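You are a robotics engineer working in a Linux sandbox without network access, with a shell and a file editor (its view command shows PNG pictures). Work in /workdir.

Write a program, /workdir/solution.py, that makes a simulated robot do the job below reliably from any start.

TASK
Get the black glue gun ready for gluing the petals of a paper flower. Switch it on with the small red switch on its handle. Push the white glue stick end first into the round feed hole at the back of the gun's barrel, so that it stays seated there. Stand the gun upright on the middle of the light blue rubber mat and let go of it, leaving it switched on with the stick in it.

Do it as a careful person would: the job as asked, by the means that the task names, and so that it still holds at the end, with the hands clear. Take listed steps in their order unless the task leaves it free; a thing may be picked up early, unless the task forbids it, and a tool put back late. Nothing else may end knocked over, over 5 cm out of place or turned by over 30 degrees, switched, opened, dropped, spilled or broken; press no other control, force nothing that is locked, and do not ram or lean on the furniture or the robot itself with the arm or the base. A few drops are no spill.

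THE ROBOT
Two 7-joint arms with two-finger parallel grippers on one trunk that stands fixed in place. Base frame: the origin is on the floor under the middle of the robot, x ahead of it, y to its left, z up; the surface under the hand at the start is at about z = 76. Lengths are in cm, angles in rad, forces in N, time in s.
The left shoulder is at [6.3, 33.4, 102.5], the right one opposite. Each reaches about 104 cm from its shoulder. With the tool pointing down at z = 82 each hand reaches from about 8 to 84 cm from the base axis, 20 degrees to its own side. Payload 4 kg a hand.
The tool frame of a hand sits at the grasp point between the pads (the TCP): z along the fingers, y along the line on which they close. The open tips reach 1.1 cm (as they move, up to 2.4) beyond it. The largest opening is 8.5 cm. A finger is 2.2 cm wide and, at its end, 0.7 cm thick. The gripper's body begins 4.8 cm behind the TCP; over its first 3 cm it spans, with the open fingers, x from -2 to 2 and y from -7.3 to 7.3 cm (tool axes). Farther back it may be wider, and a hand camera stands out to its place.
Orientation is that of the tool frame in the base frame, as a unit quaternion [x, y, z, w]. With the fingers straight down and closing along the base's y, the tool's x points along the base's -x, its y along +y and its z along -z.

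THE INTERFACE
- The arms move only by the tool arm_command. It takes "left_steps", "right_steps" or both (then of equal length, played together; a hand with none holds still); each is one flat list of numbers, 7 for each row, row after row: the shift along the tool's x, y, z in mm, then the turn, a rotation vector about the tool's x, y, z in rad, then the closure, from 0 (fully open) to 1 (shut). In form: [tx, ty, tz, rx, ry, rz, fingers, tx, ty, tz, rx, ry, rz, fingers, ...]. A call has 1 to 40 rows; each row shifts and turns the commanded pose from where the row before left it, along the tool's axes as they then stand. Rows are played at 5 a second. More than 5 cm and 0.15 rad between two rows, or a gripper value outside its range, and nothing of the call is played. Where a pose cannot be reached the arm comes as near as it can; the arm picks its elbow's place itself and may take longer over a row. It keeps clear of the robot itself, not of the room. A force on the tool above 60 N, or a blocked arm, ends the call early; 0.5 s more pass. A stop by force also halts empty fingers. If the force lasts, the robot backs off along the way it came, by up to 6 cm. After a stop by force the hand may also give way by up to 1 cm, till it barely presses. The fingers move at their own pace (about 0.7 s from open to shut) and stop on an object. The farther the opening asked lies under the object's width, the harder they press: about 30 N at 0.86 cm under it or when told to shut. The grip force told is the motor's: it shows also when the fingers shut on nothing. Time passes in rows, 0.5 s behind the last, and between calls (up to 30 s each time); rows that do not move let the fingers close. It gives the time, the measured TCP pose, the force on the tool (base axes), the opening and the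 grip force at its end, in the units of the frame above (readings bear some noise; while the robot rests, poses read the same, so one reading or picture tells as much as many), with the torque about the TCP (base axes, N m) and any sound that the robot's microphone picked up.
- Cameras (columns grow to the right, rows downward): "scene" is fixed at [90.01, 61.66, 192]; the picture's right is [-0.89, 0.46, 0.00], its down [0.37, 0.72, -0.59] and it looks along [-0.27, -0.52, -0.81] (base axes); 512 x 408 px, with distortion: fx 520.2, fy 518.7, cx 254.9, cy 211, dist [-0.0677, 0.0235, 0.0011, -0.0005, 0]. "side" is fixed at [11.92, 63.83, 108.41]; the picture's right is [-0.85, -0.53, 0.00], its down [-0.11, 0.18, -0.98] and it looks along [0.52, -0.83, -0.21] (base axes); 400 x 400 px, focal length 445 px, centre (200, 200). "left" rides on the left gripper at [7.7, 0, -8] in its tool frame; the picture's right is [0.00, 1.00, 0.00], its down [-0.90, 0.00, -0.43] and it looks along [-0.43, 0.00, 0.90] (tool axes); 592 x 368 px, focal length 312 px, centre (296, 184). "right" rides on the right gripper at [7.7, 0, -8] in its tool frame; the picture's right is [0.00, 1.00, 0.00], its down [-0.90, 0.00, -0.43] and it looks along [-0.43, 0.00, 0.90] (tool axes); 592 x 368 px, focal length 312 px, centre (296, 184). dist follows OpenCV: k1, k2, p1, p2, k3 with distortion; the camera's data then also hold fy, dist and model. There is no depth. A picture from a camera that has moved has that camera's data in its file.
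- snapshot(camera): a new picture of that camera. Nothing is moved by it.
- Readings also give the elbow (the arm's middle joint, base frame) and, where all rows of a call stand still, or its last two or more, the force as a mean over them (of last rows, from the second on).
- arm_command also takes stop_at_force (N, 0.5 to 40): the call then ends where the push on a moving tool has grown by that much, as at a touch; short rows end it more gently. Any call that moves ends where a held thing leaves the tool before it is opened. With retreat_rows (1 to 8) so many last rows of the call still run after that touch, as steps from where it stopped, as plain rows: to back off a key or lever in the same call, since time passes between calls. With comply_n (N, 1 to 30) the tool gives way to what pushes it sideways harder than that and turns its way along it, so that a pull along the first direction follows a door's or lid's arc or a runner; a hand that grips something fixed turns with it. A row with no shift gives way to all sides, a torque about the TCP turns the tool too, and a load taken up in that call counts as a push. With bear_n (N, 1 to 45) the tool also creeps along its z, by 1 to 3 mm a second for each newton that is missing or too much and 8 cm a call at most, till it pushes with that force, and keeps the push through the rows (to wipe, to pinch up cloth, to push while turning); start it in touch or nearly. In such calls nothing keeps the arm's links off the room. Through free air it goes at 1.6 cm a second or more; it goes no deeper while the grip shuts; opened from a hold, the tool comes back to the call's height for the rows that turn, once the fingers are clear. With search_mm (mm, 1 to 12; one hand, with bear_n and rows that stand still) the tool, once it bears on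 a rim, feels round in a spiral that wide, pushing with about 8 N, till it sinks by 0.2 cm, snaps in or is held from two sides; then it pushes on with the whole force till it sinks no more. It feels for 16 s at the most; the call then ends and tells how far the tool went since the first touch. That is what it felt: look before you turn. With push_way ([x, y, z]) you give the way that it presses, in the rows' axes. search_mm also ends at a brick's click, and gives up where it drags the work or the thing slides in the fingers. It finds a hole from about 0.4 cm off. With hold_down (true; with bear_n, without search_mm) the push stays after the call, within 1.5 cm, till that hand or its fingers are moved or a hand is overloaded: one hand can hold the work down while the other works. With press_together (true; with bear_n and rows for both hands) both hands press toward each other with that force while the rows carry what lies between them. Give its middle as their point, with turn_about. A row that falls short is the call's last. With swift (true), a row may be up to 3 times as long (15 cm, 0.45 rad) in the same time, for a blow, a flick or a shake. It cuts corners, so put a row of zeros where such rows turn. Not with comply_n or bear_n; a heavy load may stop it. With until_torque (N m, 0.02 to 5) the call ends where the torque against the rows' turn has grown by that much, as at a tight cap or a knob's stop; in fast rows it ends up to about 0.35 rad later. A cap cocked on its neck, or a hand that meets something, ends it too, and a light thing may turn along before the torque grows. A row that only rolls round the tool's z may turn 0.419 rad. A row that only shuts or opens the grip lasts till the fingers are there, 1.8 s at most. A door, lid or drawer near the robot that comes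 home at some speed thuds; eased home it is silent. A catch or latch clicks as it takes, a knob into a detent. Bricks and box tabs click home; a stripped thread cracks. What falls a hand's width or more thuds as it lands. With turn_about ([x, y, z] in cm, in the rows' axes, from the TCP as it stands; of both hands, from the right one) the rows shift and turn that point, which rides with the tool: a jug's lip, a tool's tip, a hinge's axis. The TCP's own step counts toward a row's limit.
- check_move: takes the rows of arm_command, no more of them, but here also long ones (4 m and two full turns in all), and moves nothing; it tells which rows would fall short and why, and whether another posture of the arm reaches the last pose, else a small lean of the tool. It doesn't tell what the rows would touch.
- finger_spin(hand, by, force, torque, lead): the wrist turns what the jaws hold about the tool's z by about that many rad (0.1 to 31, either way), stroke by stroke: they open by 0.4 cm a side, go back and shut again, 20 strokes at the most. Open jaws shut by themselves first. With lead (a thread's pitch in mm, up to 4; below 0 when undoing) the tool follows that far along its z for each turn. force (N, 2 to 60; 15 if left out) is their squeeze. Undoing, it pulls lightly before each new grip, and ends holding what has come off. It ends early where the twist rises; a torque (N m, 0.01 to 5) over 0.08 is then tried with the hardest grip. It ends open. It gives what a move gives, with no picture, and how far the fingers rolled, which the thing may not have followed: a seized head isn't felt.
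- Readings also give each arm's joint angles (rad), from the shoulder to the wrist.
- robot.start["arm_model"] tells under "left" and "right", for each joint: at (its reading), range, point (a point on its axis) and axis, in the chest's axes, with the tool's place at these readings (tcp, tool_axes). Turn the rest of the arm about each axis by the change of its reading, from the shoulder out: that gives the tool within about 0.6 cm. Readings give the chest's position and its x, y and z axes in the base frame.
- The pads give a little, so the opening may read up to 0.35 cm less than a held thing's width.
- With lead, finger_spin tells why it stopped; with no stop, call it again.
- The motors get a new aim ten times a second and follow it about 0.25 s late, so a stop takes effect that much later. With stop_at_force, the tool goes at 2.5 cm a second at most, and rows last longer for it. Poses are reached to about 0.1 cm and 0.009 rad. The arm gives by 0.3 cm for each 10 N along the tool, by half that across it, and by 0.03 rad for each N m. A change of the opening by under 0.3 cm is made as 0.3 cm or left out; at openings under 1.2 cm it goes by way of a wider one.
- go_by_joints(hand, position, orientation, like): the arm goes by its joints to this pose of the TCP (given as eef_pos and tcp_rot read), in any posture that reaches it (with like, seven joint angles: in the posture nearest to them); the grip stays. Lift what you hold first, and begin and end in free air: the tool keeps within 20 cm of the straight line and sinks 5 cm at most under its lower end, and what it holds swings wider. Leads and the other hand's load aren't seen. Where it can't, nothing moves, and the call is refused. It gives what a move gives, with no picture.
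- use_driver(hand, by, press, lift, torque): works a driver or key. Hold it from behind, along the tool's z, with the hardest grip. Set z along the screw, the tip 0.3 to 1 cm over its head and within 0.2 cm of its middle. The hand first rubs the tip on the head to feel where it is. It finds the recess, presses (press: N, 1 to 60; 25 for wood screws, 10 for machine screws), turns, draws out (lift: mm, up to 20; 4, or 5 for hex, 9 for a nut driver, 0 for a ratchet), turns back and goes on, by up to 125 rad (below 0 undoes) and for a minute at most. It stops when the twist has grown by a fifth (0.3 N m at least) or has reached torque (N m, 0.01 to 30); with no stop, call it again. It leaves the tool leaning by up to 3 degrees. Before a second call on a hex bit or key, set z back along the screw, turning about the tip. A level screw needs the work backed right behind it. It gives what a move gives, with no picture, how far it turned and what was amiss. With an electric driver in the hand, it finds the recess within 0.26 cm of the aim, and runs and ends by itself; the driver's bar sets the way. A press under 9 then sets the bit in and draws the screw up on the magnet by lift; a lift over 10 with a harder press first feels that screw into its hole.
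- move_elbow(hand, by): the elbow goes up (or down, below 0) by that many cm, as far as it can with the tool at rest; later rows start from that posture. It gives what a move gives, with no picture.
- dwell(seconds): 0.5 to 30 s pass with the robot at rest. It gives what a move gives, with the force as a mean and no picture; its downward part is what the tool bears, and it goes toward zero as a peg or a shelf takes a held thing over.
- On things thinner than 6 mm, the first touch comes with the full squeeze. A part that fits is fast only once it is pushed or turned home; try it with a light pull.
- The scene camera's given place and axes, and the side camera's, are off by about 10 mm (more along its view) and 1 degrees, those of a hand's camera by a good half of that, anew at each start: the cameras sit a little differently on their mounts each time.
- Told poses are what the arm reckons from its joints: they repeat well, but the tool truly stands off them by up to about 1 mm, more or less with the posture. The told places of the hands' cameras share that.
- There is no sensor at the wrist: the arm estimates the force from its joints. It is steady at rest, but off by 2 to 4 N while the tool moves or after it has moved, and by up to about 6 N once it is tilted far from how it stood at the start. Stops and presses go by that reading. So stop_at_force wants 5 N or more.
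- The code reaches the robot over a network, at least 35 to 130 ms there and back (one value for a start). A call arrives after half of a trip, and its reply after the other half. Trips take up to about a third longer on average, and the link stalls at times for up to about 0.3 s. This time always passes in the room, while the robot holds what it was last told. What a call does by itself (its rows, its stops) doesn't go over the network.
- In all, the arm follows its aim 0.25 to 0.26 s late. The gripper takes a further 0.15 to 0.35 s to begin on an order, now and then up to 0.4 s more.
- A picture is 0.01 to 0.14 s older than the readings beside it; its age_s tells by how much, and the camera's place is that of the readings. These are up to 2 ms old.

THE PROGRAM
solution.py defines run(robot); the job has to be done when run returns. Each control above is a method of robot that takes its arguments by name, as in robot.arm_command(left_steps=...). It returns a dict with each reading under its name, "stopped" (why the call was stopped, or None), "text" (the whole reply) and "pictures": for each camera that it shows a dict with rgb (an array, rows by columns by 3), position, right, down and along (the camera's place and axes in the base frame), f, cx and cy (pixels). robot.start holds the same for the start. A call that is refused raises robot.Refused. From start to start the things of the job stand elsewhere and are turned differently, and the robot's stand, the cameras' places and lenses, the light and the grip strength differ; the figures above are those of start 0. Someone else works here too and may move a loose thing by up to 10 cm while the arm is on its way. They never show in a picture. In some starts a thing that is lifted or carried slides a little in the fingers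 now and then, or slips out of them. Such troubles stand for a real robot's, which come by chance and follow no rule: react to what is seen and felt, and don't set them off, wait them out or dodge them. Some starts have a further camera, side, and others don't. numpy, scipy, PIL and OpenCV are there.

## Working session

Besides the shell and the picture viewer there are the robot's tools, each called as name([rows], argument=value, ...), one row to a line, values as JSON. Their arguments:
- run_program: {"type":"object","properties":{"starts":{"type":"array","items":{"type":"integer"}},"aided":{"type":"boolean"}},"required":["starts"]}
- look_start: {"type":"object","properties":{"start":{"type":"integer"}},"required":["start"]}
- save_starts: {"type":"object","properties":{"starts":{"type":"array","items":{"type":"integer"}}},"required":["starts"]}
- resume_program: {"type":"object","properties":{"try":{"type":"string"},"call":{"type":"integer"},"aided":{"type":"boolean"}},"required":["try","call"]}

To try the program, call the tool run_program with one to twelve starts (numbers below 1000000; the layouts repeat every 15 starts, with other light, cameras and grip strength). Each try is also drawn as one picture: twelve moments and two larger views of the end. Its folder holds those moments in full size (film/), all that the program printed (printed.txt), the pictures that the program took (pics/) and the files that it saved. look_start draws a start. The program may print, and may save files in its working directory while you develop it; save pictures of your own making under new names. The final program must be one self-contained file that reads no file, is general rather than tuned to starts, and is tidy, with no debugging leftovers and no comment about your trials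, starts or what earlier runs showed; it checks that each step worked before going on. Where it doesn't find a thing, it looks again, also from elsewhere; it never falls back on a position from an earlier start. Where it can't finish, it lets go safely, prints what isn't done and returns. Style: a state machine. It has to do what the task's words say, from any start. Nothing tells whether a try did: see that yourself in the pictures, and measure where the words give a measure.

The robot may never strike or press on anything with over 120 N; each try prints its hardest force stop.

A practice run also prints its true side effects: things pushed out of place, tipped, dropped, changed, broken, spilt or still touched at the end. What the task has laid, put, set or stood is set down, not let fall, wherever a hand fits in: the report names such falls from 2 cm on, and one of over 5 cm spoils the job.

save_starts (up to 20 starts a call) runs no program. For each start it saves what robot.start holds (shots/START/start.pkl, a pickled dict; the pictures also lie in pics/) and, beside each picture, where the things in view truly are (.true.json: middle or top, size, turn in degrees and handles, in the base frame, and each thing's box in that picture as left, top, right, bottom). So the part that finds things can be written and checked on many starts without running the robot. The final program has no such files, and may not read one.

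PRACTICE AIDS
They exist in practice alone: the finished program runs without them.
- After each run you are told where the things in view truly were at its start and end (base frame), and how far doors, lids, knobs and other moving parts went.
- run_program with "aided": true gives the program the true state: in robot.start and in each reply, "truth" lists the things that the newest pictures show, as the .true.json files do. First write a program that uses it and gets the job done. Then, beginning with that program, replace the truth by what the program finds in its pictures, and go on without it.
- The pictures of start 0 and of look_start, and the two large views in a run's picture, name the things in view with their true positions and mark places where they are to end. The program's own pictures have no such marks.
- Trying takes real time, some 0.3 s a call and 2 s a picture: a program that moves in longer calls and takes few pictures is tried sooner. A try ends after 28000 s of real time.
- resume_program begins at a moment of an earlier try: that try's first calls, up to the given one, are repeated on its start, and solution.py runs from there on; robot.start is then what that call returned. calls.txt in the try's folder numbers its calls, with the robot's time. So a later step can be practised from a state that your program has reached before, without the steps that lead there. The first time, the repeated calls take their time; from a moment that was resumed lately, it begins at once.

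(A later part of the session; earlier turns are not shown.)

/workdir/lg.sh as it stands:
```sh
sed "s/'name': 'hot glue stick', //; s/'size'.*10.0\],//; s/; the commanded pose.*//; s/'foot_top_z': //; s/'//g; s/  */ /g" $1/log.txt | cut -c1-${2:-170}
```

run_program(starts=[1,2,3,5,7,8,10,12,13,14,20,21], aided=true)

```text
start 1: the program ran to its end; ended at 146 s after 113 calls; force stops 0; side effects: glue gun is still touched; picture: runs/012_start1/film.png
truly, at the start (base frame, cm): hot glue stick middle [75.0, -3.0, 76.5], turned 0.0 degrees; glue gun's feed hole top [92.1, -16.6, 84.8], turned -103.0 degrees; glue gun middle [89.6, -16.0, 82.1], turned -103.0 degrees; silicone drip mat middle [66.7, 18.9, 76.1], turned 154.0 degrees
truly, at the end (base frame, cm): hot glue stick middle [54.3, -6.2, 88.0], turned -2.0 degrees; glue gun's feed hole top [54.3, -2.4, 84.8], turned -2.0 degrees; glue gun middle [54.2, -4.9, 82.0], turned -2.0 degrees; silicone drip mat middle [66.7, 18.9, 76.1], turned 154.0 degrees; glue gun trigger middle [54.3, -3.2, 79.5], turned to -0.0 degrees (shut 0.0, open 18.0); wire stand middle [54.4, 2.1, 76.5], turned to -0.0 degrees (shut 0.0, open 95.0); crepe petal middle [88.7, 18.6, 76.1], its own corners [[87.4, 21.1, 76.2], [86.8, 17.1, 76.2], [90.3, 16.7, 76.2], [90.5, 20.8, 76.2]], 100% lying open; bamboo skewer middle [55.0, 45.0, 76.1], turned -90.0 degrees; magenta paper flower middle [105.6, 7.6, 79.3], turned -90.0 degrees
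truly, parts that move: glue gun switch turns from -12 (shut) to 12 (open) degrees: -12 at the start, -12 to 12 on the way, 12 at the end; glue gun trigger turns from 0 (shut) to 18 (open) degrees: -0 at the start, -0 to -0 on the way, -0 at the end; pliers handle turns from 0 (shut) to 24 (open) degrees: 12 at the start, 12 to 12 on the way, 12 at the end; wire stand turns from 0 (shut) to 95 (open) degrees: 0.8 at the start, -0 to 4.1 on the way, -0 at the end
   gun [54.2, -4.9, 82.0] -2.0 1 [75.9, 88.2] switch 12.0 stand -0.0 stick {'name': 'hot glue stick'

start 2: the program ran to its end; ended at 128 s after 102 calls; force stops 0; side effects: glue gun is still touched; glue stick is still touched; picture: runs/012_start2/film.png
truly, at the start (base frame, cm): glue gun switch middle [73.3, -9.3, 79.7], turned to -12.0 degrees (shut -12.0, open 12.0); hot glue stick middle [75.0, 2.0, 76.5], turned 0.0 degrees; glue gun's feed hole top [80.1, -9.8, 84.8], turned -80.0 degrees; glue gun middle [77.5, -10.2, 82.1], turned -80.0 degrees; silicone drip mat middle [71.5, 15.1, 76.1], turned 100.0 degrees
truly, at the end (base frame, cm): glue gun switch middle [52.7, -1.6, 79.7], turned to 12.0 degrees (shut -12.0, open 12.0); hot glue stick middle [54.3, -0.7, 90.0], turned -1.0 degrees; glue gun's feed hole top [54.4, 5.0, 84.8], turned -1.0 degrees; glue gun middle [54.4, 2.5, 82.1], turned -1.0 degrees; silicone drip mat middle [71.5, 15.1, 76.1], turned 100.0 degrees; glue gun trigger middle [54.4, 4.2, 79.5], turned to -0.0 degrees (shut 0.0, open 18.0); wire stand middle [54.5, 9.2, 76.6], turned to 9.2 degrees (shut 0.0, open 95.0); crepe petal middle [88.7, 23.6, 76.1], its own corners [[87.4, 26.1, 76.2], [86.8, 22.1, 76.2], [90.3, 21.7, 76.2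], [90.5, 25.8, 76.2]], 100% lying open; glue gun cord middle [74.0, -33.9, 76.8]; crepe petal middle [71.7, 48.2, 76.1], its own corners [[69.1, 47.0, 76.2], [73.1, 46.1, 76.2], [73.7, 49.7, 76.2], [69.6, 50.2, 76.1]], 100% lying open; magenta paper flower middle [105.6, 12.6, 79.3], turned -90.0 degrees
truly, parts that move: glue gun switch turns from -12 (shut) to 12 (open) degrees: -12 at the start, -12 to 12 on the way, 12 at the end; glue gun trigger turns from 0 (shut) to 18 (open) degrees: -0 at the start, -0 to -0 on the way, -0 at the end; wire stand turns from 0 (shut) to 95 (open) degrees: 0.8 at the start, 0.2 to 9.2 on the way, 9.2 at the end; pliers handle turns from 0 (shut) to 24 (open) degrees: 12 at the start, 12 to 12 on the way, 12 at the end
RIM

start 3: the program ran to its end; ended at 178 s after 125 calls; force stops 0; side effects: glue gun was let fall 3 cm into its place; picture: runs/012_start3/film.png
truly, at the start (base frame, cm): glue gun switch middle [82.7, -5.3, 79.7], turned to -12.0 degrees (shut -12.0, open 12.0); hot glue stick middle [70.0, 2.0, 76.5], turned 0.0 degrees; glue gun's feed hole top [89.0, -7.9, 84.8], turned -98.0 degrees; glue gun middle [86.4, -7.5, 82.1], turned -98.0 degrees; silicone drip mat middle [71.7, 17.6, 76.1], turned 107.0 degrees
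truly, at the end (base frame, cm): glue gun switch middle [65.0, 11.4, 79.7], turned to 12.0 degrees (shut -12.0, open 12.0); hot glue stick middle [67.7, 13.0, 88.2], turned -26.0 degrees; glue gun's feed hole top [69.3, 16.6, 85.0], turned -26.0 degrees; glue gun middle [68.2, 14.3, 82.2], turned -26.0 degrees; silicone drip mat middle [71.7, 17.6, 76.1], turned 107.0 degrees; glue gun trigger middle [69.0, 15.9, 79.6], turned to -0.0 degrees (shut 0.0, open 18.0); wire stand middle [71.3, 20.5, 76.7], turned to 5.0 degrees (shut 0.0, open 95.0); crepe petal middle [83.7, 23.6, 76.1], its own corners [[82.4, 26.1, 76.2], [81.8, 22.1, 76.2], [85.3, 21.7, 76.2], [85.5, 25.8, 76.2]], 100% lying open; magenta paper flower middle [100.6, 12.6, 79.3], turned -90.0 degrees; pink paper flower middle [102.5, 18.9, 79.2], turned -90.0 degrees; crepe petal middle [66.7, 48.2, 76.1], its own corners [[64.1, 47.0, 76.2], [68.1, 46.1, 76.2], [68.7, 49.7, 76.2], [64.6, 50.2, 76.1]], 100% lying open; bamboo skewer middle [50.0, 50.0, 76.1], turned -90.0 degrees; crepe petal middle [77.9, 47.8, 76.2], its own corners [[76.0, 45.7, 76.2], [80.0, 46.5, 76.1], [79.1, 49.9, 76.1], [75.3, 48.7, 76.2]], 100% lying open
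truly, parts that move: glue gun switch turns from -12 (shut) to 12 (open) degrees: -12 at the start, -12 to 12 on the way, 12 at the end; glue gun trigger turns from 0 (shut) to 18 (open) degrees: -0 at the start, -0 to -0 on the way, -0 at the end; pliers handle turns from 0 (shut) to 24 (open) degrees: 12 at the start, 12 to 12 on the way, 12 at the end; wire stand turns from 0 (shut) to 95 (open) degrees: 0.8 at the start, 0 to 5 on the way, 5 at the end
DONE

start 5: the program ran to its end; ended at 155 s after 125 calls; force stops 0; side effects: none; picture: runs/012_start5/film.png
truly, at the start (base frame, cm): hot glue stick middle [55.0, -13.0, 76.5], turned 0.0 degrees; glue gun's feed hole top [77.3, -24.4, 84.8], turned -131.0 degrees; glue gun middle [75.4, -22.7, 82.1], turned -131.0 degrees; silicone drip mat middle [49.6, 14.9, 76.1], turned 35.0 degrees; glue gun cord middle [59.7, -44.9, 76.8]; long-nose pliers middle [76.8, -36.0, 76.7], turned -4.0 degrees; pliers handle middle [74.5, -32.6, 76.7], turned to 12.0 degrees (shut 0.0, open 24.0); glue gun trigger middle [76.7, -23.8, 79.5], turned to -0.0 degrees (shut 0.0, open 18.0); crepe petal middle [68.7, 8.6, 76.1], its own corners [[67.4, 11.1, 76.2], [66.8, 7.1, 76.2], [70.3, 6.7, 76.2], [70.5, 10.8, 76.2]], 100% lying open
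truly, at the end (base frame, cm): glue gun switch middle [48.0, 10.9, 79.8], turned to 12.0 degrees (shut -12.0, open 12.0); hot glue stick middle [50.5, 13.4, 88.1], turned -2.0 degrees; glue gun's feed hole top [50.4, 17.3, 84.9], turned -5.0 degrees; glue gun middle [50.1, 14.7, 82.2], turned -5.0 degrees; silicone drip mat middle [49.6, 14.9, 76.1], turned 35.0 degrees; glue gun trigger middle [50.1, 16.5, 79.6], turned to -0.0 degrees (shut 0.0, open 18.0); wire stand middle [50.4, 21.6, 76.7], turned to 7.2 degrees (shut 0.0, open 95.0); crepe petal middle [51.7, 33.2, 76.1], its own corners [[49.1, 32.0, 76.2], [53.1, 31.1, 76.2], [53.7, 34.7, 76.2], [49.6, 35.2, 76.1]], 100% lying open; bamboo skewer middle [35.0, 35.0, 76.1], turned -90.0 degrees; crepe petal middle [68.7, 8.6, 76.1], its own corners [[67.4, 11.1, 76.2], [66.8, 7.1, 76.2], [70.3, 6.7, 76.2], [70.5, 10.8, 76.2]], 100% lying open; glue gun cord middle [56.8, -38.2, 76.8]; crepe petal middle [62.9, 32.8, 76.2], its own corners [[61.0, 30.7, 76.2], [65.0, 31.5, 76.1], [64.1, 34.9, 76.1], [60.2, 33.7, 76.2]], 100% lying open; crepe petal middle [52.8, 39.2, 76.2], its own corners [[50.8, 37.2, 76.2], [54.8, 37.8, 76.1], [54.1, 41.2, 76.1], [50.2, 40.3, 76.2]], 100% lying open; magenta paper flower middle [85.6, -2.4, 79.3], turned -90.0 degrees; pink paper flower middle [87.5, 3.9, 79.2], turned -90.0 degrees; crepe petal middle [64.2, 39.4, 76.1], its own corners [[61.5, 38.6, 76.2], [65.3, 37.2, 76.2], [66.4, 40.6, 76.2], [62.4, 41.6, 76.2]], 100% lying open
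truly, parts that move: pliers handle turns from 0 (shut) to 24 (open) degrees: 12 at the start, 12 to 12 on the way, 12 at the end; glue gun trigger turns from 0 (shut) to 18 (open) degrees: -0 at the start, -0 to -0 on the way, -0 at the end; wire stand turns from 0 (shut) to 95 (open) degrees: 0.8 at the start, 0.7 to 7.2 on the way, 7.2 at the end; glue gun switch turns from -12 (shut) to 12 (open) degrees: -12 at the start, -12 to 12 on the way, 12 at the end
DONE

start 7: the program ran to its end; ended at 159 s after 123 calls; force stops 0; side effects: none; picture: runs/012_start7/film.png
truly, at the start (base frame, cm): glue gun switch middle [80.8, -10.1, 79.7], turned to -12.0 degrees (shut -12.0, open 12.0); hot glue stick middle [75.0, -3.0, 76.5], turned 0.0 degrees; glue gun's feed hole top [84.2, -4.3, 84.8], turned -17.0 degrees; glue gun middle [83.5, -6.8, 82.1], turned -17.0 degrees; silicone drip mat middle [71.0, 21.2, 76.1], turned -111.0 degrees; bamboo skewer middle [55.0, 45.0, 76.1], turned -90.0 degrees
truly, at the end (base frame, cm): glue gun switch middle [71.1, 16.8, 79.8], turned to 12.0 degrees (shut -12.0, open 12.0); hot glue stick middle [71.2, 20.1, 88.2], turned 34.0 degrees; glue gun's feed hole top [69.6, 23.5, 84.8], turned 26.0 degrees; glue gun middle [70.7, 21.2, 82.1], turned 26.0 degrees; silicone drip mat middle [71.0, 21.2, 76.1], turned -111.0 degrees; glue gun trigger middle [70.0, 22.7, 79.5], turned to -0.0 degrees (shut 0.0, open 18.0); wire stand middle [67.7, 27.4, 76.6], turned to 1.3 degrees (shut 0.0, open 95.0); crepe petal middle [71.7, 43.2, 76.1], its own corners [[69.1, 42.0, 76.2], [73.1, 41.1, 76.2], [73.7, 44.7, 76.2], [69.6, 45.2, 76.1]], 100% lying open; bamboo skewer middle [55.0, 45.0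, 76.1], turned -90.0 degrees; crepe petal middle [88.7, 18.6, 76.1], its own corners [[87.4, 21.1, 76.2], [86.8, 17.1, 76.2], [90.3, 16.7, 76.2], [90.5, 20.8, 76.2]], 100% lying open; crepe petal middle [82.9, 42.8, 76.2], its own corners [[81.0, 40.7, 76.2], [85.0, 41.5, 76.1], [84.1, 44.9, 76.1], [80.3, 43.7, 76.2]], 100% lying open; crepe petal middle [72.8, 49.2, 76.2], its own corners [[70.8, 47.2, 76.2], [74.8, 47.8, 76.1], [74.1, 51.2, 76.1], [70.2, 50.3, 76.2]], 100% lying open; magenta paper flower middle [105.6, 7.6, 79.3], turned -90.0 degrees; pink paper flower middle [107.5, 13.9, 79.2], turned -90.0 degrees; crepe petal middle [84.2, 49.4, 76.1], its own corners [[81.5, 48.6, 76.2], [85.3, 47.1, 76.2], [86.4, 50.6, 76.2], [82.4, 51.6, 76.2]], 100% lying open; crepe petal middle [70.4, 56.2, 76.1], its own corners [[69.1, 53.7, 76.2], [72.7, 55.4, 76.2], [71.0, 58.5, 76.2], [67.6, 56.5, 76.2]], 100% lying open
truly, parts that move: glue gun switch turns from -12 (shut) to 12 (open) degrees: -12 at the start, -12 to 12 on the way, 12 at the end; wire stand turns from 0 (shut) to 95 (open) degrees: 0.7 at the start, 0.5 to 4.7 on the way, 1.3 at the end; glue gun trigger turns from 0 (shut) to 18 (open) degrees: -0 at the start, -0 to -0 on the way, -0 at the end; pliers handle turns from 0 (shut) to 24 (open) degrees: 12 at the start, 12 to 12 on the way, 12 at the end
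RuntimeError: no plan

start 8: the program ran to its end; ended at 131 s after 102 calls; force stops 0; side effects: glue gun is still touched; glue stick is still touched; picture: runs/012_start8/film.png
truly, at the start (base frame, cm): hot glue stick middle [55.0, -3.0, 76.5], turned 0.0 degrees; glue gun's feed hole top [71.0, -12.3, 84.8], turned 91.0 degrees; glue gun middle [73.6, -12.2, 82.1], turned 91.0 degrees; silicone drip mat middle [55.8, 18.4, 76.1], turned -57.0 degrees; glue gun cord middle [65.7, -35.5, 76.8]; wire stand middle [66.6, -12.4, 76.6], turned to 0.9 degrees (shut 0.0, open 95.0); crepe petal middle [68.7, 18.6, 76.1], its own corners [[67.4, 21.1, 76.2], [66.8, 17.1, 76.2], [70.3, 16.7, 76.2], [70.5, 20.8, 76.2]], 100% lying open; glue gun trigger middle [71.8, -12.3, 79.5], turned to -0.0 degrees (shut 0.0, open 18.0); long-nose pliers middle [76.8, -26.0, 76.7], turned -4.0 degrees; pliers handle middle [74.5, -22.6, 76.7], turned to 12.0 degrees (shut 0.0, open 24.0); crepe petal middle [51.7, 43.2, 76.1], its own corners [[49.1, 42.0, 76.2], [53.1, 41.1, 76.2], [53.7, 44.7, 76.2], [49.6, 45.2, 76.1]], 100% lying open
truly, at the end (base frame, cm): glue gun switch middle [40.8, -7.8, 79.7], turned to 12.0 degrees (shut -12.0, open 12.0); hot glue stick middle [42.3, -6.7, 90.2], turned 4.0 degrees; glue gun's feed hole top [42.3, -1.2, 84.8], turned 1.0 degrees; glue gun middle [42.3, -3.7, 82.1], turned 1.0 degrees; silicone drip mat middle [55.8, 18.4, 76.1], turned -57.0 degrees; glue gun trigger middle [42.3, -2.0, 79.5], turned to -0.0 degrees (shut 0.0, open 18.0); wire stand middle [42.2, 3.2, 76.6], turned to 5.7 degrees (shut 0.0, open 95.0); crepe petal middle [68.7, 18.6, 76.1], its own corners [[67.4, 21.1, 76.2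], [66.8, 17.1, 76.2], [70.3, 16.7, 76.2], [70.5, 20.8, 76.2]], 100% lying open; glue gun cord middle [46.4, -35.7, 76.8]; magenta paper flower middle [85.6, 7.6, 79.3], turned -90.0 degrees; pliers handle middle [74.5, -22.6, 76.7], turned to 12.0 degrees (shut 0.0, open 24.0); pink paper flower middle [87.5, 13.9, 79.2], turned -90.0 degrees; long-nose pliers middle [76.8, -26.0, 76.7], turned -4.0 degrees; crepe petal middle [51.7, 43.2, 76.1], its own corners [[49.1, 42.0, 76.2], [53.1, 41.1, 76.2], [53.7, 44.7, 76.2], [49.6, 45.2, 76.1]], 100% lying open
truly, parts that move: wire stand turns from 0 (shut) to 95 (open) degrees: 0.9 at the start, 0.8 to 5.7 on the way, 5.7 at the end; glue gun trigger turns from 0 (shut) to 18 (open) degrees: -0 at the start, -0 to -0 on the way, -0 at the end; pliers handle turns from 0 (shut) to 24 (open) degrees: 12 at the start, 12 to 12 on the way, 12 at the end; glue gun switch turns from -12 (shut) to 12 (open) degrees: -12 at the start, -12 to 12 on the way, 12 at the end
RIM

start 10: the program ran to its end; ended at 163 s after 125 calls; force stops 0; side effects: none; picture: runs/012_start10/film.png
truly, at the start (base frame, cm): glue gun switch middle [78.0, -22.6, 79.7], turned to -12.0 degrees (shut -12.0, open 12.0); hot glue stick middle [70.0, -8.0, 76.5], turned 0.0 degrees; glue gun's feed hole top [84.7, -22.6, 84.8], turned -77.0 degrees; glue gun middle [82.2, -23.2, 82.1], turned -77.0 degrees; silicone drip mat middle [71.9, 12.0, 76.1], turned -146.0 degrees
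truly, at the end (base frame, cm): glue gun switch middle [69.8, 8.2, 79.8], turned to 12.0 degrees (shut -12.0, open 12.0); hot glue stick middle [71.8, 10.8, 88.1], turned -6.0 degrees; glue gun's feed hole top [72.2, 14.7, 84.9], turned -6.0 degrees; glue gun middle [71.9, 12.1, 82.1], turned -6.0 degrees; silicone drip mat middle [71.9, 12.0, 76.1], turned -146.0 degrees; glue gun trigger middle [72.1, 13.8, 79.5], turned to -0.0 degrees (shut 0.0, open 18.0); wire stand middle [72.6, 18.9, 76.6], turned to 4.6 degrees (shut 0.0, open 95.0); crepe petal middle [83.7, 13.6, 76.1], its own corners [[82.4, 16.1, 76.2], [81.8, 12.1, 76.2], [85.3, 11.7, 76.2], [85.5, 15.8, 76.2]], 100% lying open; magenta paper flower middle [100.6, 2.6, 79.3], turned -90.0 degrees; pink paper flower middle [102.5, 8.9, 79.2], turned -90.0 degrees; crepe petal middle [66.7, 38.2, 76.1], its own corners [[64.1, 37.0, 76.2], [68.1, 36.1, 76.2], [68.7, 39.7, 76.2], [64.6, 40.2, 76.1]], 100% lying open; crepe petal middle [77.9, 37.8, 76.2], its own corners [[76.0, 35.7, 76.2], [80.0, 36.5, 76.1], [79.1, 39.9, 76.1], [75.2, 38.7, 76.2]], 100% lying open; bamboo skewer middle [50.0, 40.0, 76.1], turned -90.0 degrees; crepe petal middle [67.8, 44.2, 76.2], its own corners [[65.8, 42.2, 76.2], [69.8, 42.8, 76.1], [69.1, 46.2, 76.1], [65.2, 45.3, 76.2]], 100% lying open
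truly, parts that move: glue gun switch turns from -12 (shut) to 12 (open) degrees: -12 at the start, -12 to 12 on the way, 12 at the end; glue gun trigger turns from 0 (shut) to 18 (open) degrees: -0 at the start, -0 to -0 on the way, -0 at the end; wire stand turns from 0 (shut) to 95 (open) degrees: 0.8 at the start, 0.3 to 5.1 on the way, 4.6 at the end; pliers handle turns from 0 (shut) to 24 (open) degrees: 12 at the start, 12 to 12 on the way, 12 at the end
DONE

start 12: the program ran to its end; ended at 157 s after 125 calls; force stops 0; side effects: none; picture: runs/012_start12/film.png
truly, at the start (base frame, cm): hot glue stick middle [70.0, -8.0, 76.5], turned 0.0 degrees; glue gun's feed hole top [82.3, -18.8, 84.8], turned -77.0 degrees; glue gun middle [79.8, -19.3, 82.1], turned -77.0 degrees; silicone drip mat middle [67.6, 20.7, 76.1], turned 157.0 degrees; glue gun cord middle [71.7, -45.8, 76.8]
truly, at the end (base frame, cm): glue gun switch middle [67.0, 16.4, 79.8], turned to 12.0 degrees (shut -12.0, open 12.0); hot glue stick middle [67.9, 19.5, 88.1], turned 15.0 degrees; glue gun's feed hole top [66.9, 23.2, 84.9], turned 14.0 degrees; glue gun middle [67.5, 20.7, 82.1], turned 14.0 degrees; silicone drip mat middle [67.6, 20.7, 76.1], turned 157.0 degrees; glue gun trigger middle [67.1, 22.4, 79.5], turned to -0.0 degrees (shut 0.0, open 18.0); wire stand middle [65.8, 27.4, 76.6], turned to 5.5 degrees (shut 0.0, open 95.0); crepe petal middle [83.7, 13.6, 76.1], its own corners [[82.4, 16.1, 76.2], [81.8, 12.1, 76.2], [85.3, 11.7, 76.2], [85.5, 15.8, 76.2]], 100% lying open; crepe petal middle [66.7, 38.2, 76.1], its own corners [[64.1, 37.0, 76.2], [68.1, 36.1, 76.2], [68.7, 39.7, 76.2], [64.6, 40.2, 76.1]], 100% lying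 open; bamboo skewer middle [50.0, 40.0, 76.1], turned -90.0 degrees; crepe petal middle [77.9, 37.8, 76.2], its own corners [[76.0, 35.7, 76.2], [80.0, 36.5, 76.1], [79.1, 39.9, 76.1], [75.2, 38.7, 76.2]], 100% lying open; magenta paper flower middle [100.6, 2.6, 79.3], turned -90.0 degrees; pink paper flower middle [102.5, 8.9, 79.2], turned -90.0 degrees; crepe petal middle [67.8, 44.2, 76.2], its own corners [[65.8, 42.2, 76.2], [69.8, 42.8, 76.1], [69.1, 46.2, 76.1], [65.2, 45.3, 76.2]], 100% lying open; crepe petal middle [79.2, 44.4, 76.1], its own corners [[76.5, 43.6, 76.2], [80.3, 42.1, 76.2], [81.4, 45.6, 76.2], [77.4, 46.6, 76.2]], 100% lying open; crepe petal middle [65.4, 51.2, 76.1], its own corners [[64.1, 48.7, 76.2], [67.7, 50.4, 76.2], [66.0, 53.6, 76.2], [62.6, 51.5, 76.2]], 100% lying open
truly, parts that move: glue gun switch turns from -12 (shut) to 12 (open) degrees: -12 at the start, -12 to 12 on the way, 12 at the end; glue gun trigger turns from 0 (shut) to 18 (open) degrees: -0 at the start, -0 to -0 on the way, -0 at the end; pliers handle turns from 0 (shut) to 24 (open) degrees: 12 at the start, 12 to 12 on the way, 12 at the end; wire stand turns from 0 (shut) to 95 (open) degrees: 0.8 at the start, 0.6 to 5.5 on the way, 5.5 at the end
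DONE

start 13: the program ran to its end; ended at 168 s after 126 calls; force stops 0; side effects: glue gun was let fall 4 cm into its place; picture: runs/012_start13/film.png
truly, at the start (base frame, cm): glue gun switch middle [79.2, -10.8, 79.7], turned to -12.0 degrees (shut -12.0, open 12.0); hot glue stick middle [70.0, 2.0, 76.5], turned 0.0 degrees; glue gun's feed hole top [72.5, -11.6, 84.8], turned 111.0 degrees; glue gun middle [74.8, -10.7, 82.1], turned 111.0 degrees; silicone drip mat middle [72.3, 23.3, 76.1], turned 112.0 degrees; wire stand middle [68.3, -13.2, 76.6], turned to 0.7 degrees (shut 0.0, open 95.0); glue gun trigger middle [73.2, -11.3, 79.5], turned to -0.0 degrees (shut 0.0, open 18.0); glue gun cord middle [76.8, -28.2, 76.8]
truly, at the end (base frame, cm): glue gun switch middle [66.0, 15.1, 79.8], turned to 12.0 degrees (shut -12.0, open 12.0); hot glue stick middle [68.3, 17.3, 88.2], turned -14.0 degrees; glue gun's feed hole top [69.2, 21.1, 85.0], turned -14.0 degrees; glue gun middle [68.6, 18.7, 82.2], turned -14.0 degrees; silicone drip mat middle [72.3, 23.3, 76.1], turned 112.0 degrees; glue gun trigger middle [69.0, 20.3, 79.7], turned to -0.0 degrees (shut 0.0, open 18.0); wire stand middle [70.2, 25.4, 76.7], turned to 3.7 degrees (shut 0.0, open 95.0); crepe petal middle [83.7, 23.6, 76.1], its own corners [[82.4, 26.1, 76.2], [81.8, 22.1, 76.2], [85.3, 21.7, 76.2], [85.5, 25.8, 76.2]], 100% lying open; magenta paper flower middle [100.6, 12.6, 79.3], turned -90.0 degrees; pink paper flower middle [102.5, 18.9, 79.2], turned -90.0 degrees; crepe petal middle [66.7, 48.2, 76.1], its own corners [[64.1, 47.0, 76.2], [68.1, 46.1, 76.2], [68.7, 49.7, 76.2], [64.6, 50.2, 76.1]], 100% lying open; bamboo skewer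 middle [50.0, 50.0, 76.1], turned -90.0 degrees; crepe petal middle [77.9, 47.8, 76.2], its own corners [[76.0, 45.7, 76.2], [80.0, 46.5, 76.1], [79.1, 49.9, 76.1], [75.3, 48.7, 76.2]], 100% lying open; glue gun cord middle [66.1, -20.9, 76.8]; crepe petal middle [67.8, 54.2, 76.2], its own corners [[65.8, 52.2, 76.2], [69.8, 52.8, 76.1], [69.1, 56.2, 76.1], [65.2, 55.3, 76.2]], 100% lying open
truly, parts that move: glue gun switch turns from -12 (shut) to 12 (open) degrees: -12 at the start, -12 to 12 on the way, 12 at the end; wire stand turns from 0 (shut) to 95 (open) degrees: 0.7 at the start, 0 to 5.4 on the way, 3.7 at the end; glue gun trigger turns from 0 (shut) to 18 (open) degrees: -0 at the start, -0 to -0 on the way, -0 at the end; pliers handle turns from 0 (shut) to 24 (open) degrees: 12 at the start, 12 to 12 on the way, 12 at the end
DONE

start 14: the program ran to its end; ended at 137 s after 102 calls; force stops 0; side effects: glue gun is still touched; glue stick is still touched; picture: runs/012_start14/film.png
truly, at the start (base frame, cm): glue gun switch middle [83.5, -19.8, 79.7], turned to -12.0 degrees (shut -12.0, open 12.0); hot glue stick middle [75.0, -3.0, 76.5], turned 0.0 degrees; glue gun's feed hole top [76.8, -18.7, 84.8], turned 95.0 degrees; glue gun middle [79.3, -18.5, 82.1], turned 95.0 degrees; silicone drip mat middle [68.2, 23.3, 76.1], turned -1.0 degrees
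truly, at the end (base frame, cm): glue gun switch middle [52.7, -7.8, 79.7], turned to 12.0 degrees (shut -12.0, open 12.0); hot glue stick middle [54.2, -7.0, 90.0], turned -1.0 degrees; glue gun's feed hole top [54.2, -1.2, 84.8], turned 0.0 degrees; glue gun middle [54.3, -3.8, 82.1], turned 0.0 degrees; silicone drip mat middle [68.2, 23.3, 76.1], turned -1.0 degrees; glue gun trigger middle [54.2, -2.0, 79.5], turned to -0.0 degrees (shut 0.0, open 18.0); wire stand middle [54.2, 3.0, 76.6], turned to 8.6 degrees (shut 0.0, open 95.0); glue gun cord middle [65.0, -34.4, 76.8]; crepe petal middle [88.7, 18.6, 76.1], its own corners [[87.4, 21.1, 76.2], [86.8, 17.1, 76.2], [90.3, 16.7, 76.2], [90.5, 20.8, 76.2]], 100% lying open; bamboo skewer middle [55.0, 45.0, 76.1], turned -90.0 degrees; magenta paper flower middle [105.6, 7.6, 79.3], turned -90.0 degrees; crepe petal middle [71.7, 43.2, 76.1], its own corners [[69.1, 42.0, 76.2], [73.1, 41.1, 76.2], [73.7, 44.7, 76.2], [69.6, 45.2, 76.1]], 100% lying open
truly, parts that move: glue gun switch turns from -12 (shut) to 12 (open) degrees: -12 at the start, -12 to 12 on the way, 12 at the end; wire stand turns from 0 (shut) to 95 (open) degrees: 0.7 at the start, 0.7 to 8.6 on the way, 8.6 at the end; glue gun trigger turns from 0 (shut) to 18 (open) degrees: -0 at the start, -0 to -0 on the way, -0 at the end; pliers handle turns from 0 (shut) to 24 (open) degrees: 12 at the start, 12 to 12 on the way, 12 at the end
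RIM

start 20: the program ran to its end; ended at 154 s after 125 calls; force stops 0; side effects: none; picture: runs/012_start20/film.png
truly, at the start (base frame, cm): hot glue stick middle [55.0, -13.0, 76.5], turned 0.0 degrees; glue gun's feed hole top [77.3, -24.4, 84.8], turned -131.0 degrees; glue gun middle [75.4, -22.7, 82.1], turned -131.0 degrees; silicone drip mat middle [49.6, 14.9, 76.1], turned 35.0 degrees; crepe petal middle [51.7, 33.2, 76.1], its own corners [[49.1, 32.0, 76.2], [53.1, 31.1, 76.2], [53.7, 34.7, 76.2], [49.6, 35.2, 76.1]], 100% lying open; bamboo skewer middle [35.0, 35.0, 76.1], turned -90.0 degrees
truly, at the end (base frame, cm): glue gun switch middle [47.6, 10.9, 79.8], turned to 12.0 degrees (shut -12.0, open 12.0); hot glue stick middle [50.0, 13.4, 88.1], turned -2.0 degrees; glue gun's feed hole top [50.0, 17.3, 84.9], turned -5.0 degrees; glue gun middle [49.7, 14.8, 82.1], turned -5.0 degrees; silicone drip mat middle [49.6, 14.9, 76.1], turned 35.0 degrees; glue gun trigger middle [49.7, 16.5, 79.6], turned to -0.0 degrees (shut 0.0, open 18.0); wire stand middle [50.1, 21.7, 76.6], turned to 0.6 degrees (shut 0.0, open 95.0); crepe petal middle [51.7, 33.2, 76.1], its own corners [[49.1, 32.0, 76.2], [53.1, 31.1, 76.2], [53.7, 34.7, 76.2], [49.6, 35.2, 76.1]], 100% lying open; bamboo skewer middle [35.0, 35.0, 76.1], turned -90.0 degrees; crepe petal middle [68.7, 8.6, 76.1], its own corners [[67.4, 11.1, 76.2], [66.8, 7.1, 76.2], [70.3, 6.7, 76.2], [70.5, 10.8, 76.2]], 100% lying open; glue gun cord middle [56.7, -38.2, 76.8]; crepe petal middle [62.9, 32.8, 76.2], its own corners [[61.0, 30.7, 76.2], [65.0, 31.5, 76.1], [64.1, 34.9, 76.1], [60.2, 33.7, 76.2]], 100% lying open; crepe petal middle [52.8, 39.2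, 76.2], its own corners [[50.8, 37.2, 76.2], [54.8, 37.8, 76.1], [54.1, 41.2, 76.1], [50.2, 40.3, 76.2]], 100% lying open; magenta paper flower middle [85.6, -2.4, 79.3], turned -90.0 degrees; pink paper flower middle [87.5, 3.9, 79.2], turned -90.0 degrees; crepe petal middle [64.2, 39.4, 76.1], its own corners [[61.5, 38.6, 76.2], [65.3, 37.2, 76.2], [66.4, 40.6, 76.2], [62.4, 41.6, 76.2]], 100% lying open
truly, parts that move: glue gun trigger turns from 0 (shut) to 18 (open) degrees: -0 at the start, -0 to -0 on the way, -0 at the end; pliers handle turns from 0 (shut) to 24 (open) degrees: 12 at the start, 12 to 12 on the way, 12 at the end; wire stand turns from 0 (shut) to 95 (open) degrees: 0.8 at the start, 0.5 to 5.4 on the way, 0.6 at the end; glue gun switch turns from -12 (shut) to 12 (open) degrees: -12 at the start, -12 to 12 on the way, 12 at the end
DONE

start 21: the program ran to its end; ended at 181 s after 126 calls; force stops 0; side effects: none; picture: runs/012_start21/film.png
truly, at the start (base frame, cm): hot glue stick middle [75.0, -8.0, 76.5], turned 0.0 degrees; glue gun's feed hole top [90.0, -13.2, 84.8], turned 76.0 degrees; glue gun middle [92.5, -13.9, 82.1], turned 76.0 degrees; silicone drip mat middle [70.7, 8.8, 76.1], turned -91.0 degrees; bamboo skewer middle [55.0, 40.0, 76.1], turned -90.0 degrees
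truly, at the end (base frame, cm): glue gun switch middle [61.2, -2.2, 79.8], turned to 12.0 degrees (shut -12.0, open 12.0); hot glue stick middle [63.9, -0.3, 88.2], turned -40.0 degrees; glue gun's feed hole top [64.9, 3.5, 85.0], turned -19.0 degrees; glue gun middle [64.1, 1.1, 82.2], turned -19.0 degrees; silicone drip mat middle [70.7, 8.8, 76.1], turned -91.0 degrees; glue gun trigger middle [64.7, 2.8, 79.7], turned to -0.0 degrees (shut 0.0, open 18.0); wire stand middle [66.3, 7.6, 76.8], turned to 9.0 degrees (shut 0.0, open 95.0); glue gun cord middle [63.5, -36.7, 76.8]; crepe petal middle [88.7, 13.6, 76.1], its own corners [[87.4, 16.1, 76.2], [86.8, 12.1, 76.2], [90.3, 11.7, 76.2], [90.5, 15.8, 76.2]], 100% lying open
truly, parts that move: wire stand turns from 0 (shut) to 95 (open) degrees: 0.3 at the start, 0 to 9 on the way, 9 at the end; glue gun trigger turns from 0 (shut) to 18 (open) degrees: -0 at the start, -0 to -0 on the way, -0 at the end; pliers handle turns from 0 (shut) to 24 (open) degrees: 12 at the start, 12 to 12 on the way, 12 at the end; glue gun switch turns from -12 (shut) to 12 (open) degrees: -12 at the start, -12 to 12 on the way, 12 at the end
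DONE
```

```bash
cd /workdir; for s in 1 3 13 21; do echo == $s; sh lg.sh runs/012_start$s 260| awk '/ k /{f=1} f' | grep -v "enter\|park\|joints\|^ \[" | sed 's/stick {.*//; s/err \[[^]]*\] [0-9.]*//' | cut -c1-210 | tail -n +5 | head -14; done; grep -l "MOVED" runs/012*/log.txt; for s in 2 8 14; do sh lg.sh runs/012_start$s | tail -6 | cut -c1-150; done
```

```text
== 1
 INHAND glue gun [-4.79 -0.02 4.01] tilt 1 z [75.9, 88.2] stand 1.8
144.2 left carry [54.27 2.53 86.29]  F [-1.2, -1.2, -0.1] gap 0.0 17.4 stopped in row 2 (left hand): the held thing left the tool
 INHAND glue gun [-2.98 0.1 8.05] tilt 1 z [75.9, 88.2] stand -0.0
SLIP GUN
 gun [54.2, -4.9, 82.0] -2.0 1 [75.9, 88.2] switch 12.0 stand -0.0 
 gun [54.2, -4.9, 82.0] -2.0 1 [75.9, 88.2] switch 12.0 stand -0.0 
== 3
 INHAND glue gun [-4.81 0.03 3.94] tilt 1 z [75.9, 88.2] stand 0.3
151.2 left carry [54.1 8.36 86.02]  F [0.8, -0.9, -2.5] gap 3.08 33.7 
 INHAND glue gun [-4.79 0.03 4.03] tilt 1 z [79.9, 92.1] stand 0.3
153.7 left carry [61.11 13.32 86.28]  F [2.8, 0.6, -1.9] gap 3.08 33.8 
 INHAND glue gun [-4.79 0.13 3.97] tilt 1 z [80.2, 92.4] stand 0.3
156.3 left carry [68.22 18.2 86.19]  F [1.5, -0.5, -0.8] gap 3.08 34.0 
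 INHAND glue gun [-4.6 0.05 4.24] tilt 4 z [79.2, 92.6] stand 0.3
157.9 left carry [70.37 19.69 86.18]  F [1.8, 0.2, -1.0] gap 3.08 33.6 left hand out of reach, approached as far as the arm can: row 2 (row 2: joint 4 at its end (1 is at the shoulder); short by 0.7 cm and 0.01
 INHAND glue gun [-4.61 0.06 4.28] tilt 4 z [79.2, 92.6] stand 0.3
158.8 left down [70.38 19.81 86.03]  F [2.6, -0.5, -1.3] gap 3.08 33.6 left hand out of reach, approached as far as the arm can: row 1 (row 1: joint 4 at its end (1 is at the shoulder); short by 0.4 cm and 0.0 
160.8 left grip [70.39 19.77 85.89] F [1.7, 0.5, 0.9] gap 3.79 0.3 
162.0 left grip [70.36 19.76 86.01] F [0.8, 0.4, 0.3] gap 6.52 0.1 
163.6 left move [70.39 20.07 86.51]  F [1.9, 0.3, 1.0] gap 6.52 0.1 left hand out of reach, approached as far as the arm can: row 1 (row 1: joint 4 at its end (1 is at the shoulder); short by 3.0 cm and 0.0 rad
 gun [68.3, 14.3, 82.2] -27.0 1 [76.0, 88.4] switch 12.0 stand 3.4 
== 13
 INHAND glue gun [-4.81 0.08 4.01] tilt 1 z [76.0, 88.2] stand 1.6
145.2 left carry [54.09 8.1 86.14]  F [3.6, 1.7, -0.9] gap 3.07 40.8 
 INHAND glue gun [-4.74 0.01 4. ] tilt 1 z [79.9, 92.2] stand 1.6
147.1 left carry [61.24 15.21 86.11]  F [2.7, -0.2, -1.2] gap 3.07 40.3 
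 INHAND glue gun [-4.72 -0.02 4.02] tilt 1 z [80.0, 92.2] stand 1.6
148.8 left carry [68.2 22.01 86.22]  F [2.9, 1.5, -0.5] gap 3.07 40.5 
 INHAND glue gun [-4.71 -0. 4.09] tilt 1 z [79.9, 92.3] stand 1.6
150.3 left carry [70.93 24.76 86.16]  F [2.8, 0.0, -0.9] gap 3.07 40.9 left hand out of reach, approached as far as the arm can: row 3 (row 3: joint 4 at its end (1 is at the shoulder); short by 2.0 cm and 0.03
 INHAND glue gun [-4.72 0.01 4.04] tilt 1 z [80.0, 92.3] stand 1.6
151.2 left down [70.96 24.92 86.07]  F [2.2, -0.7, -0.7] gap 3.07 41.1 left hand out of reach, approached as far as the arm can: row 1 (row 1: joint 4 at its end (1 is at the shoulder); short by 0.3 cm and 0.0 
152.4 left grip [70.9 24.91 86.14] F [1.7, -0.1, 1.3] gap 3.81 0.0 
153.6 left grip [70.89 24.91 86.13] F [1.7, -0.1, 1.3] gap 6.48 0.1 
154.4 left move [70.91 25.12 86.39]  F [2.1, -0.5, 0.9] gap 6.48 0.1 left hand out of reach, approached as far as the arm can: row 1 (row 1: joint 4 at its end (1 is at the shoulder); short by 3.1 cm and 0.0 ra
 gun [68.7, 18.8, 82.2] -15.0 1 [76.1, 88.4] switch 12.0 stand 3.0 
== 21
 INHAND glue gun [-4.79 -0. 4.02] tilt 1 z [75.9, 88.2] stand 0.3
157.4 left carry [54.09 -1.83 86.14]  F [0.3, -0.3, -2.1] gap 3.08 33.9 
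 INHAND glue gun [-4.79 0.04 4.05] tilt 1 z [80.0, 92.3] stand 0.3
159.9 left carry [65.11 5.96 86.16]  F [1.7, 0.2, -2.2] gap 3.08 34.2 
 INHAND glue gun [-4.79 0.02 3.99] tilt 0 z [80.1, 92.3] stand 0.3
161.5 left carry [68.12 8.01 86.17]  F [-0.4, 0.8, -2.8] gap 3.08 33.3 left hand out of reach, approached as far as the arm can: row 3 (row 3: joint 4 at its end (1 is at the shoulder); short by 1.2 cm and 0.03
 INHAND glue gun [-4.84 0.05 3.98] tilt 1 z [80.0, 92.3] stand 0.3
162.4 left carry [68.12 8.01 86.19]  F [-0.4, 1.1, -2.8] gap 3.08 34.0 left hand out of reach, approached as far as the arm can: row 1 (row 1: joint 4 at its end (1 is at the shoulder); short by 1.7 cm and 0.07
 INHAND glue gun [-4.83 0.05 3.99] tilt 1 z [80.0, 92.4] stand 0.3
163.3 left down [68.12 8.16 86.12]  F [-0.8, 0.8, -2.7] gap 3.08 33.9 left hand out of reach, approached as far as the arm can: row 1 (row 1: joint 4 at its end (1 is at the shoulder); short by 0.4 cm and 0.017
164.8 left grip [68.13 8.15 86.16] F [-0.4, 1.6, -0.3] gap 3.81 0.1 
166.1 left grip [68.12 8.15 86.14] F [-0.4, 1.4, -0.2] gap 6.49 0.1 
167.2 left move [68.2 8.53 86.65]  F [0.0, 0.7, -0.9] gap 6.49 0.1 left hand out of reach, approached as far as the arm can: row 1 (row 1: joint 4 at its end (1 is at the shoulder); short by 2.8 cm and 0.0 rad)
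 gun [64.1, 1.1, 82.2] -19.0 1 [76.0, 88.4] switch 12.0 stand 9.0 
 gun [54.3, 2.2, 82.1] -1.0 1 [75.9, 88.2] switch 12.0 stand 0.9 stick {centre: [54.2, -2.4, 91.6], yaw: -1.0, tilt: 46, [87.7, 95.4]} seat [54.4, 4.7
125.5 right move [54.27 -1.86 93.97] err [ 0.05 0.02 -0.02] 0.007 F [0.1, 0.3, -0.6] gap 1.09 27.5 
 gun [54.3, 2.2, 82.1] -1.0 1 [75.9, 88.2] switch 12.0 stand 0.9 stick {centre: [54.3, -1.9, 90.9], yaw: -1.0, tilt: 46, [87.1, 94.7]} seat [54.4, 4.7
127.8 right insert [54.24 -0.74 93.11] err [-0.04 -2.2 2.28] 0.003 F [-1.9, 0.4, -2.1] gap 1.09 28.1 stopped in row 9 (right hand): the force on the t
 k 2.57
RIM
 gun [42.3, -3.9, 82.1] 1.0 1 [75.9, 88.2] switch 12.0 stand 0.9 stick {centre: [42.3, -8.5, 91.6], yaw: 3.0, tilt: 46, [87.8, 95.5]} seat [42.2, -1.3
128.4 right move [42.23 -7.91 93.99] err [-0.02 -0.04 -0.05] 0.009 F [0.1, 0.4, 0.6] gap 1.06 41.8 
 gun [42.3, -3.9, 82.1] 1.0 1 [75.9, 88.2] switch 12.0 stand 0.9 stick {centre: [42.3, -7.8, 91.0], yaw: 3.0, tilt: 46, [87.1, 94.8]} seat [42.2, -1.3
130.6 right insert [42.3 -6.81 93.2 ] err [ 0.11 -2.27 2.32] 0.004 F [-0.6, -1.3, -0.8] gap 1.1 41.7 stopped in row 8 (right hand): the force on the t
 k 2.65
RIM
 gun [54.2, -4.0, 82.1] 0.0 1 [76.0, 88.2] switch 12.0 stand 0.7 stick {centre: [54.3, -8.8, 91.8], yaw: -1.0, tilt: 47, [88.0, 95.6]} seat [54.2, -1.
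134.9 right move [54.13 -8.09 94.01] err [-0.04 -0.05 -0.05] 0.009 F [-2.1, -0.4, 0.4] gap 1.08 39.9 
 gun [54.2, -4.0, 82.1] 0.0 1 [76.0, 88.2] switch 12.0 stand 0.7 stick {centre: [54.1, -8.1, 91.0], yaw: -1.0, tilt: 46, [87.1, 94.8]} seat [54.2, -1.
137.4 right insert [54.24 -6.94 93.04] err [ 0.07 -2.24 2.14] 0.005 F [-0.8, -0.2, 1.4] gap 1.08 39.3 stopped in row 9 (right hand): the force on the 
 k 2.5
RIM
```

```bash
cd /workdir; cat > t1.py <<'E'
import pickle,glob,numpy as np
for f in sorted(glob.glob('runs/01[12]*/shots.pkl')):
    S=pickle.load(open(f,'rb')); seen={}; ev=[]
    st=int(f.split('start')[1].split('/')[0]); s0=pickle.load(open(f'shots/{st}/start.pkl','rb'))
    for k,s in enumerate(S):
        for t in s[2] or []:
            if 'centre' not in t or t['name'] in('glue gun cord','crepe petal','glue gun switch','glue gun trigger','wire stand'): continue
            c=np.array(t['centre'])
            if t['name'] in seen and np.linalg.norm(c-seen[t['name']])>0.6 and s[4] not in('carried','stick carried','inserted','aligned','released'): ev.append((k,s[4],t['name'],(c-seen[t['name']]).round(1).tolist()))
            seen[t['name']]=c
    print(f,len(S),[e for e in ev if abs(e[3][2])<1])
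print([ (i,c,list(p.keys())) for i in range(30) for c,p in pickle.load(open(f'shots/{i}/start.pkl','rb'))['pictures'].items() if c in('left','right') and 'dist' in p][:3])
print([round(pickle.load(open(f'shots/{i}/start.pkl','rb'))['pictures']['right']['f']) for i in range(30)])
p=pickle.load(open(f'shots/3/start.pkl','rb'))['pictures']['right']; print({k:v for k,v in p.items() if k!='rgb'})
E
python3 t1.py
```

```text
runs/011_start6/shots.pkl 29 []
runs/011_start9/shots.pkl 54 [(51, 'end', 'paper bud', [-4.1, -0.5, 0.0]), (51, 'end', 'paper bud', [4.1, 0.5, 0.0]), (52, 'end', 'paper bud', [-4.1, -0.5, 0.0])]
runs/012_start1/shots.pkl 50 [(15, 'held', 'button', [0.4, -3.6, 0.0])]
runs/012_start10/shots.pkl 54 [(51, 'end', 'paper bud', [-4.2, -0.5, 0.0])]
runs/012_start12/shots.pkl 54 []
runs/012_start13/shots.pkl 54 []
runs/012_start14/shots.pkl 44 []
runs/012_start2/shots.pkl 44 []
runs/012_start20/shots.pkl 54 [(1, 'survey', 'paper bud', [4.2, 0.5, 0.0]), (2, 'survey', 'paper bud', [-4.2, -0.5, 0.0]), (2, 'survey', 'paper bud', [4.2, 0.5, 0.0]), (3, 'survey', 'paper bud', [-4.2, -0.5, 0.0]), (4, 'survey', 'paper bud', [4.2, 0.5, 0.0]), (5, 'survey', 'paper bud', [-4.2, -0.5, 0.0]), (5, 'survey', 'paper bud', [4.2, 0.5, 0.0]), (52, 'end', 'paper bud', [-4.2, -0.5, 0.0])]
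runs/012_start21/shots.pkl 54 []
runs/012_start3/shots.pkl 54 []
runs/012_start5/shots.pkl 54 [(1, 'survey', 'paper bud', [4.2, 0.5, 0.0]), (2, 'survey', 'paper bud', [-4.2, -0.5, 0.0]), (2, 'survey', 'paper bud', [4.2, 0.5, 0.0]), (4, 'survey', 'paper bud', [-4.2, -0.5, 0.0]), (4, 'survey', 'paper bud', [4.2, 0.5, 0.0]), (5, 'survey', 'paper bud', [-4.2, -0.5, 0.0]), (5, 'survey', 'paper bud', [4.2, 0.5, 0.0])]
runs/012_start7/shots.pkl 53 []
runs/012_start8/shots.pkl 44 [(1, 'survey', 'paper bud', [4.2, 0.5, 0.0]), (2, 'survey', 'paper bud', [-4.2, -0.5, 0.0]), (2, 'survey', 'paper bud', [4.2, 0.5, 0.0]), (5, 'survey', 'paper bud', [-4.2, -0.5, 0.0]), (5, 'survey', 'paper bud', [4.2, 0.5, 0.0])]
[]
[312, 312, 312, 312, 312, 312, 312, 312, 312, 312, 312, 312, 312, 312, 312, 312, 312, 312, 312, 312, 312, 312, 312, 312, 312, 312, 312, 312, 312, 312]
{'position': array([ 35.73, -14.79, 119.01]), 'right': array([-0.0017,  1.    ,  0.0012]), 'down': array([0.9027, 0.001 , 0.4302]), 'along': array([ 0.4302,  0.0018, -0.9027]), 'f': 311.8, 'cx': 296.0, 'cy': 184.0, 'age_s': 0.053}
```

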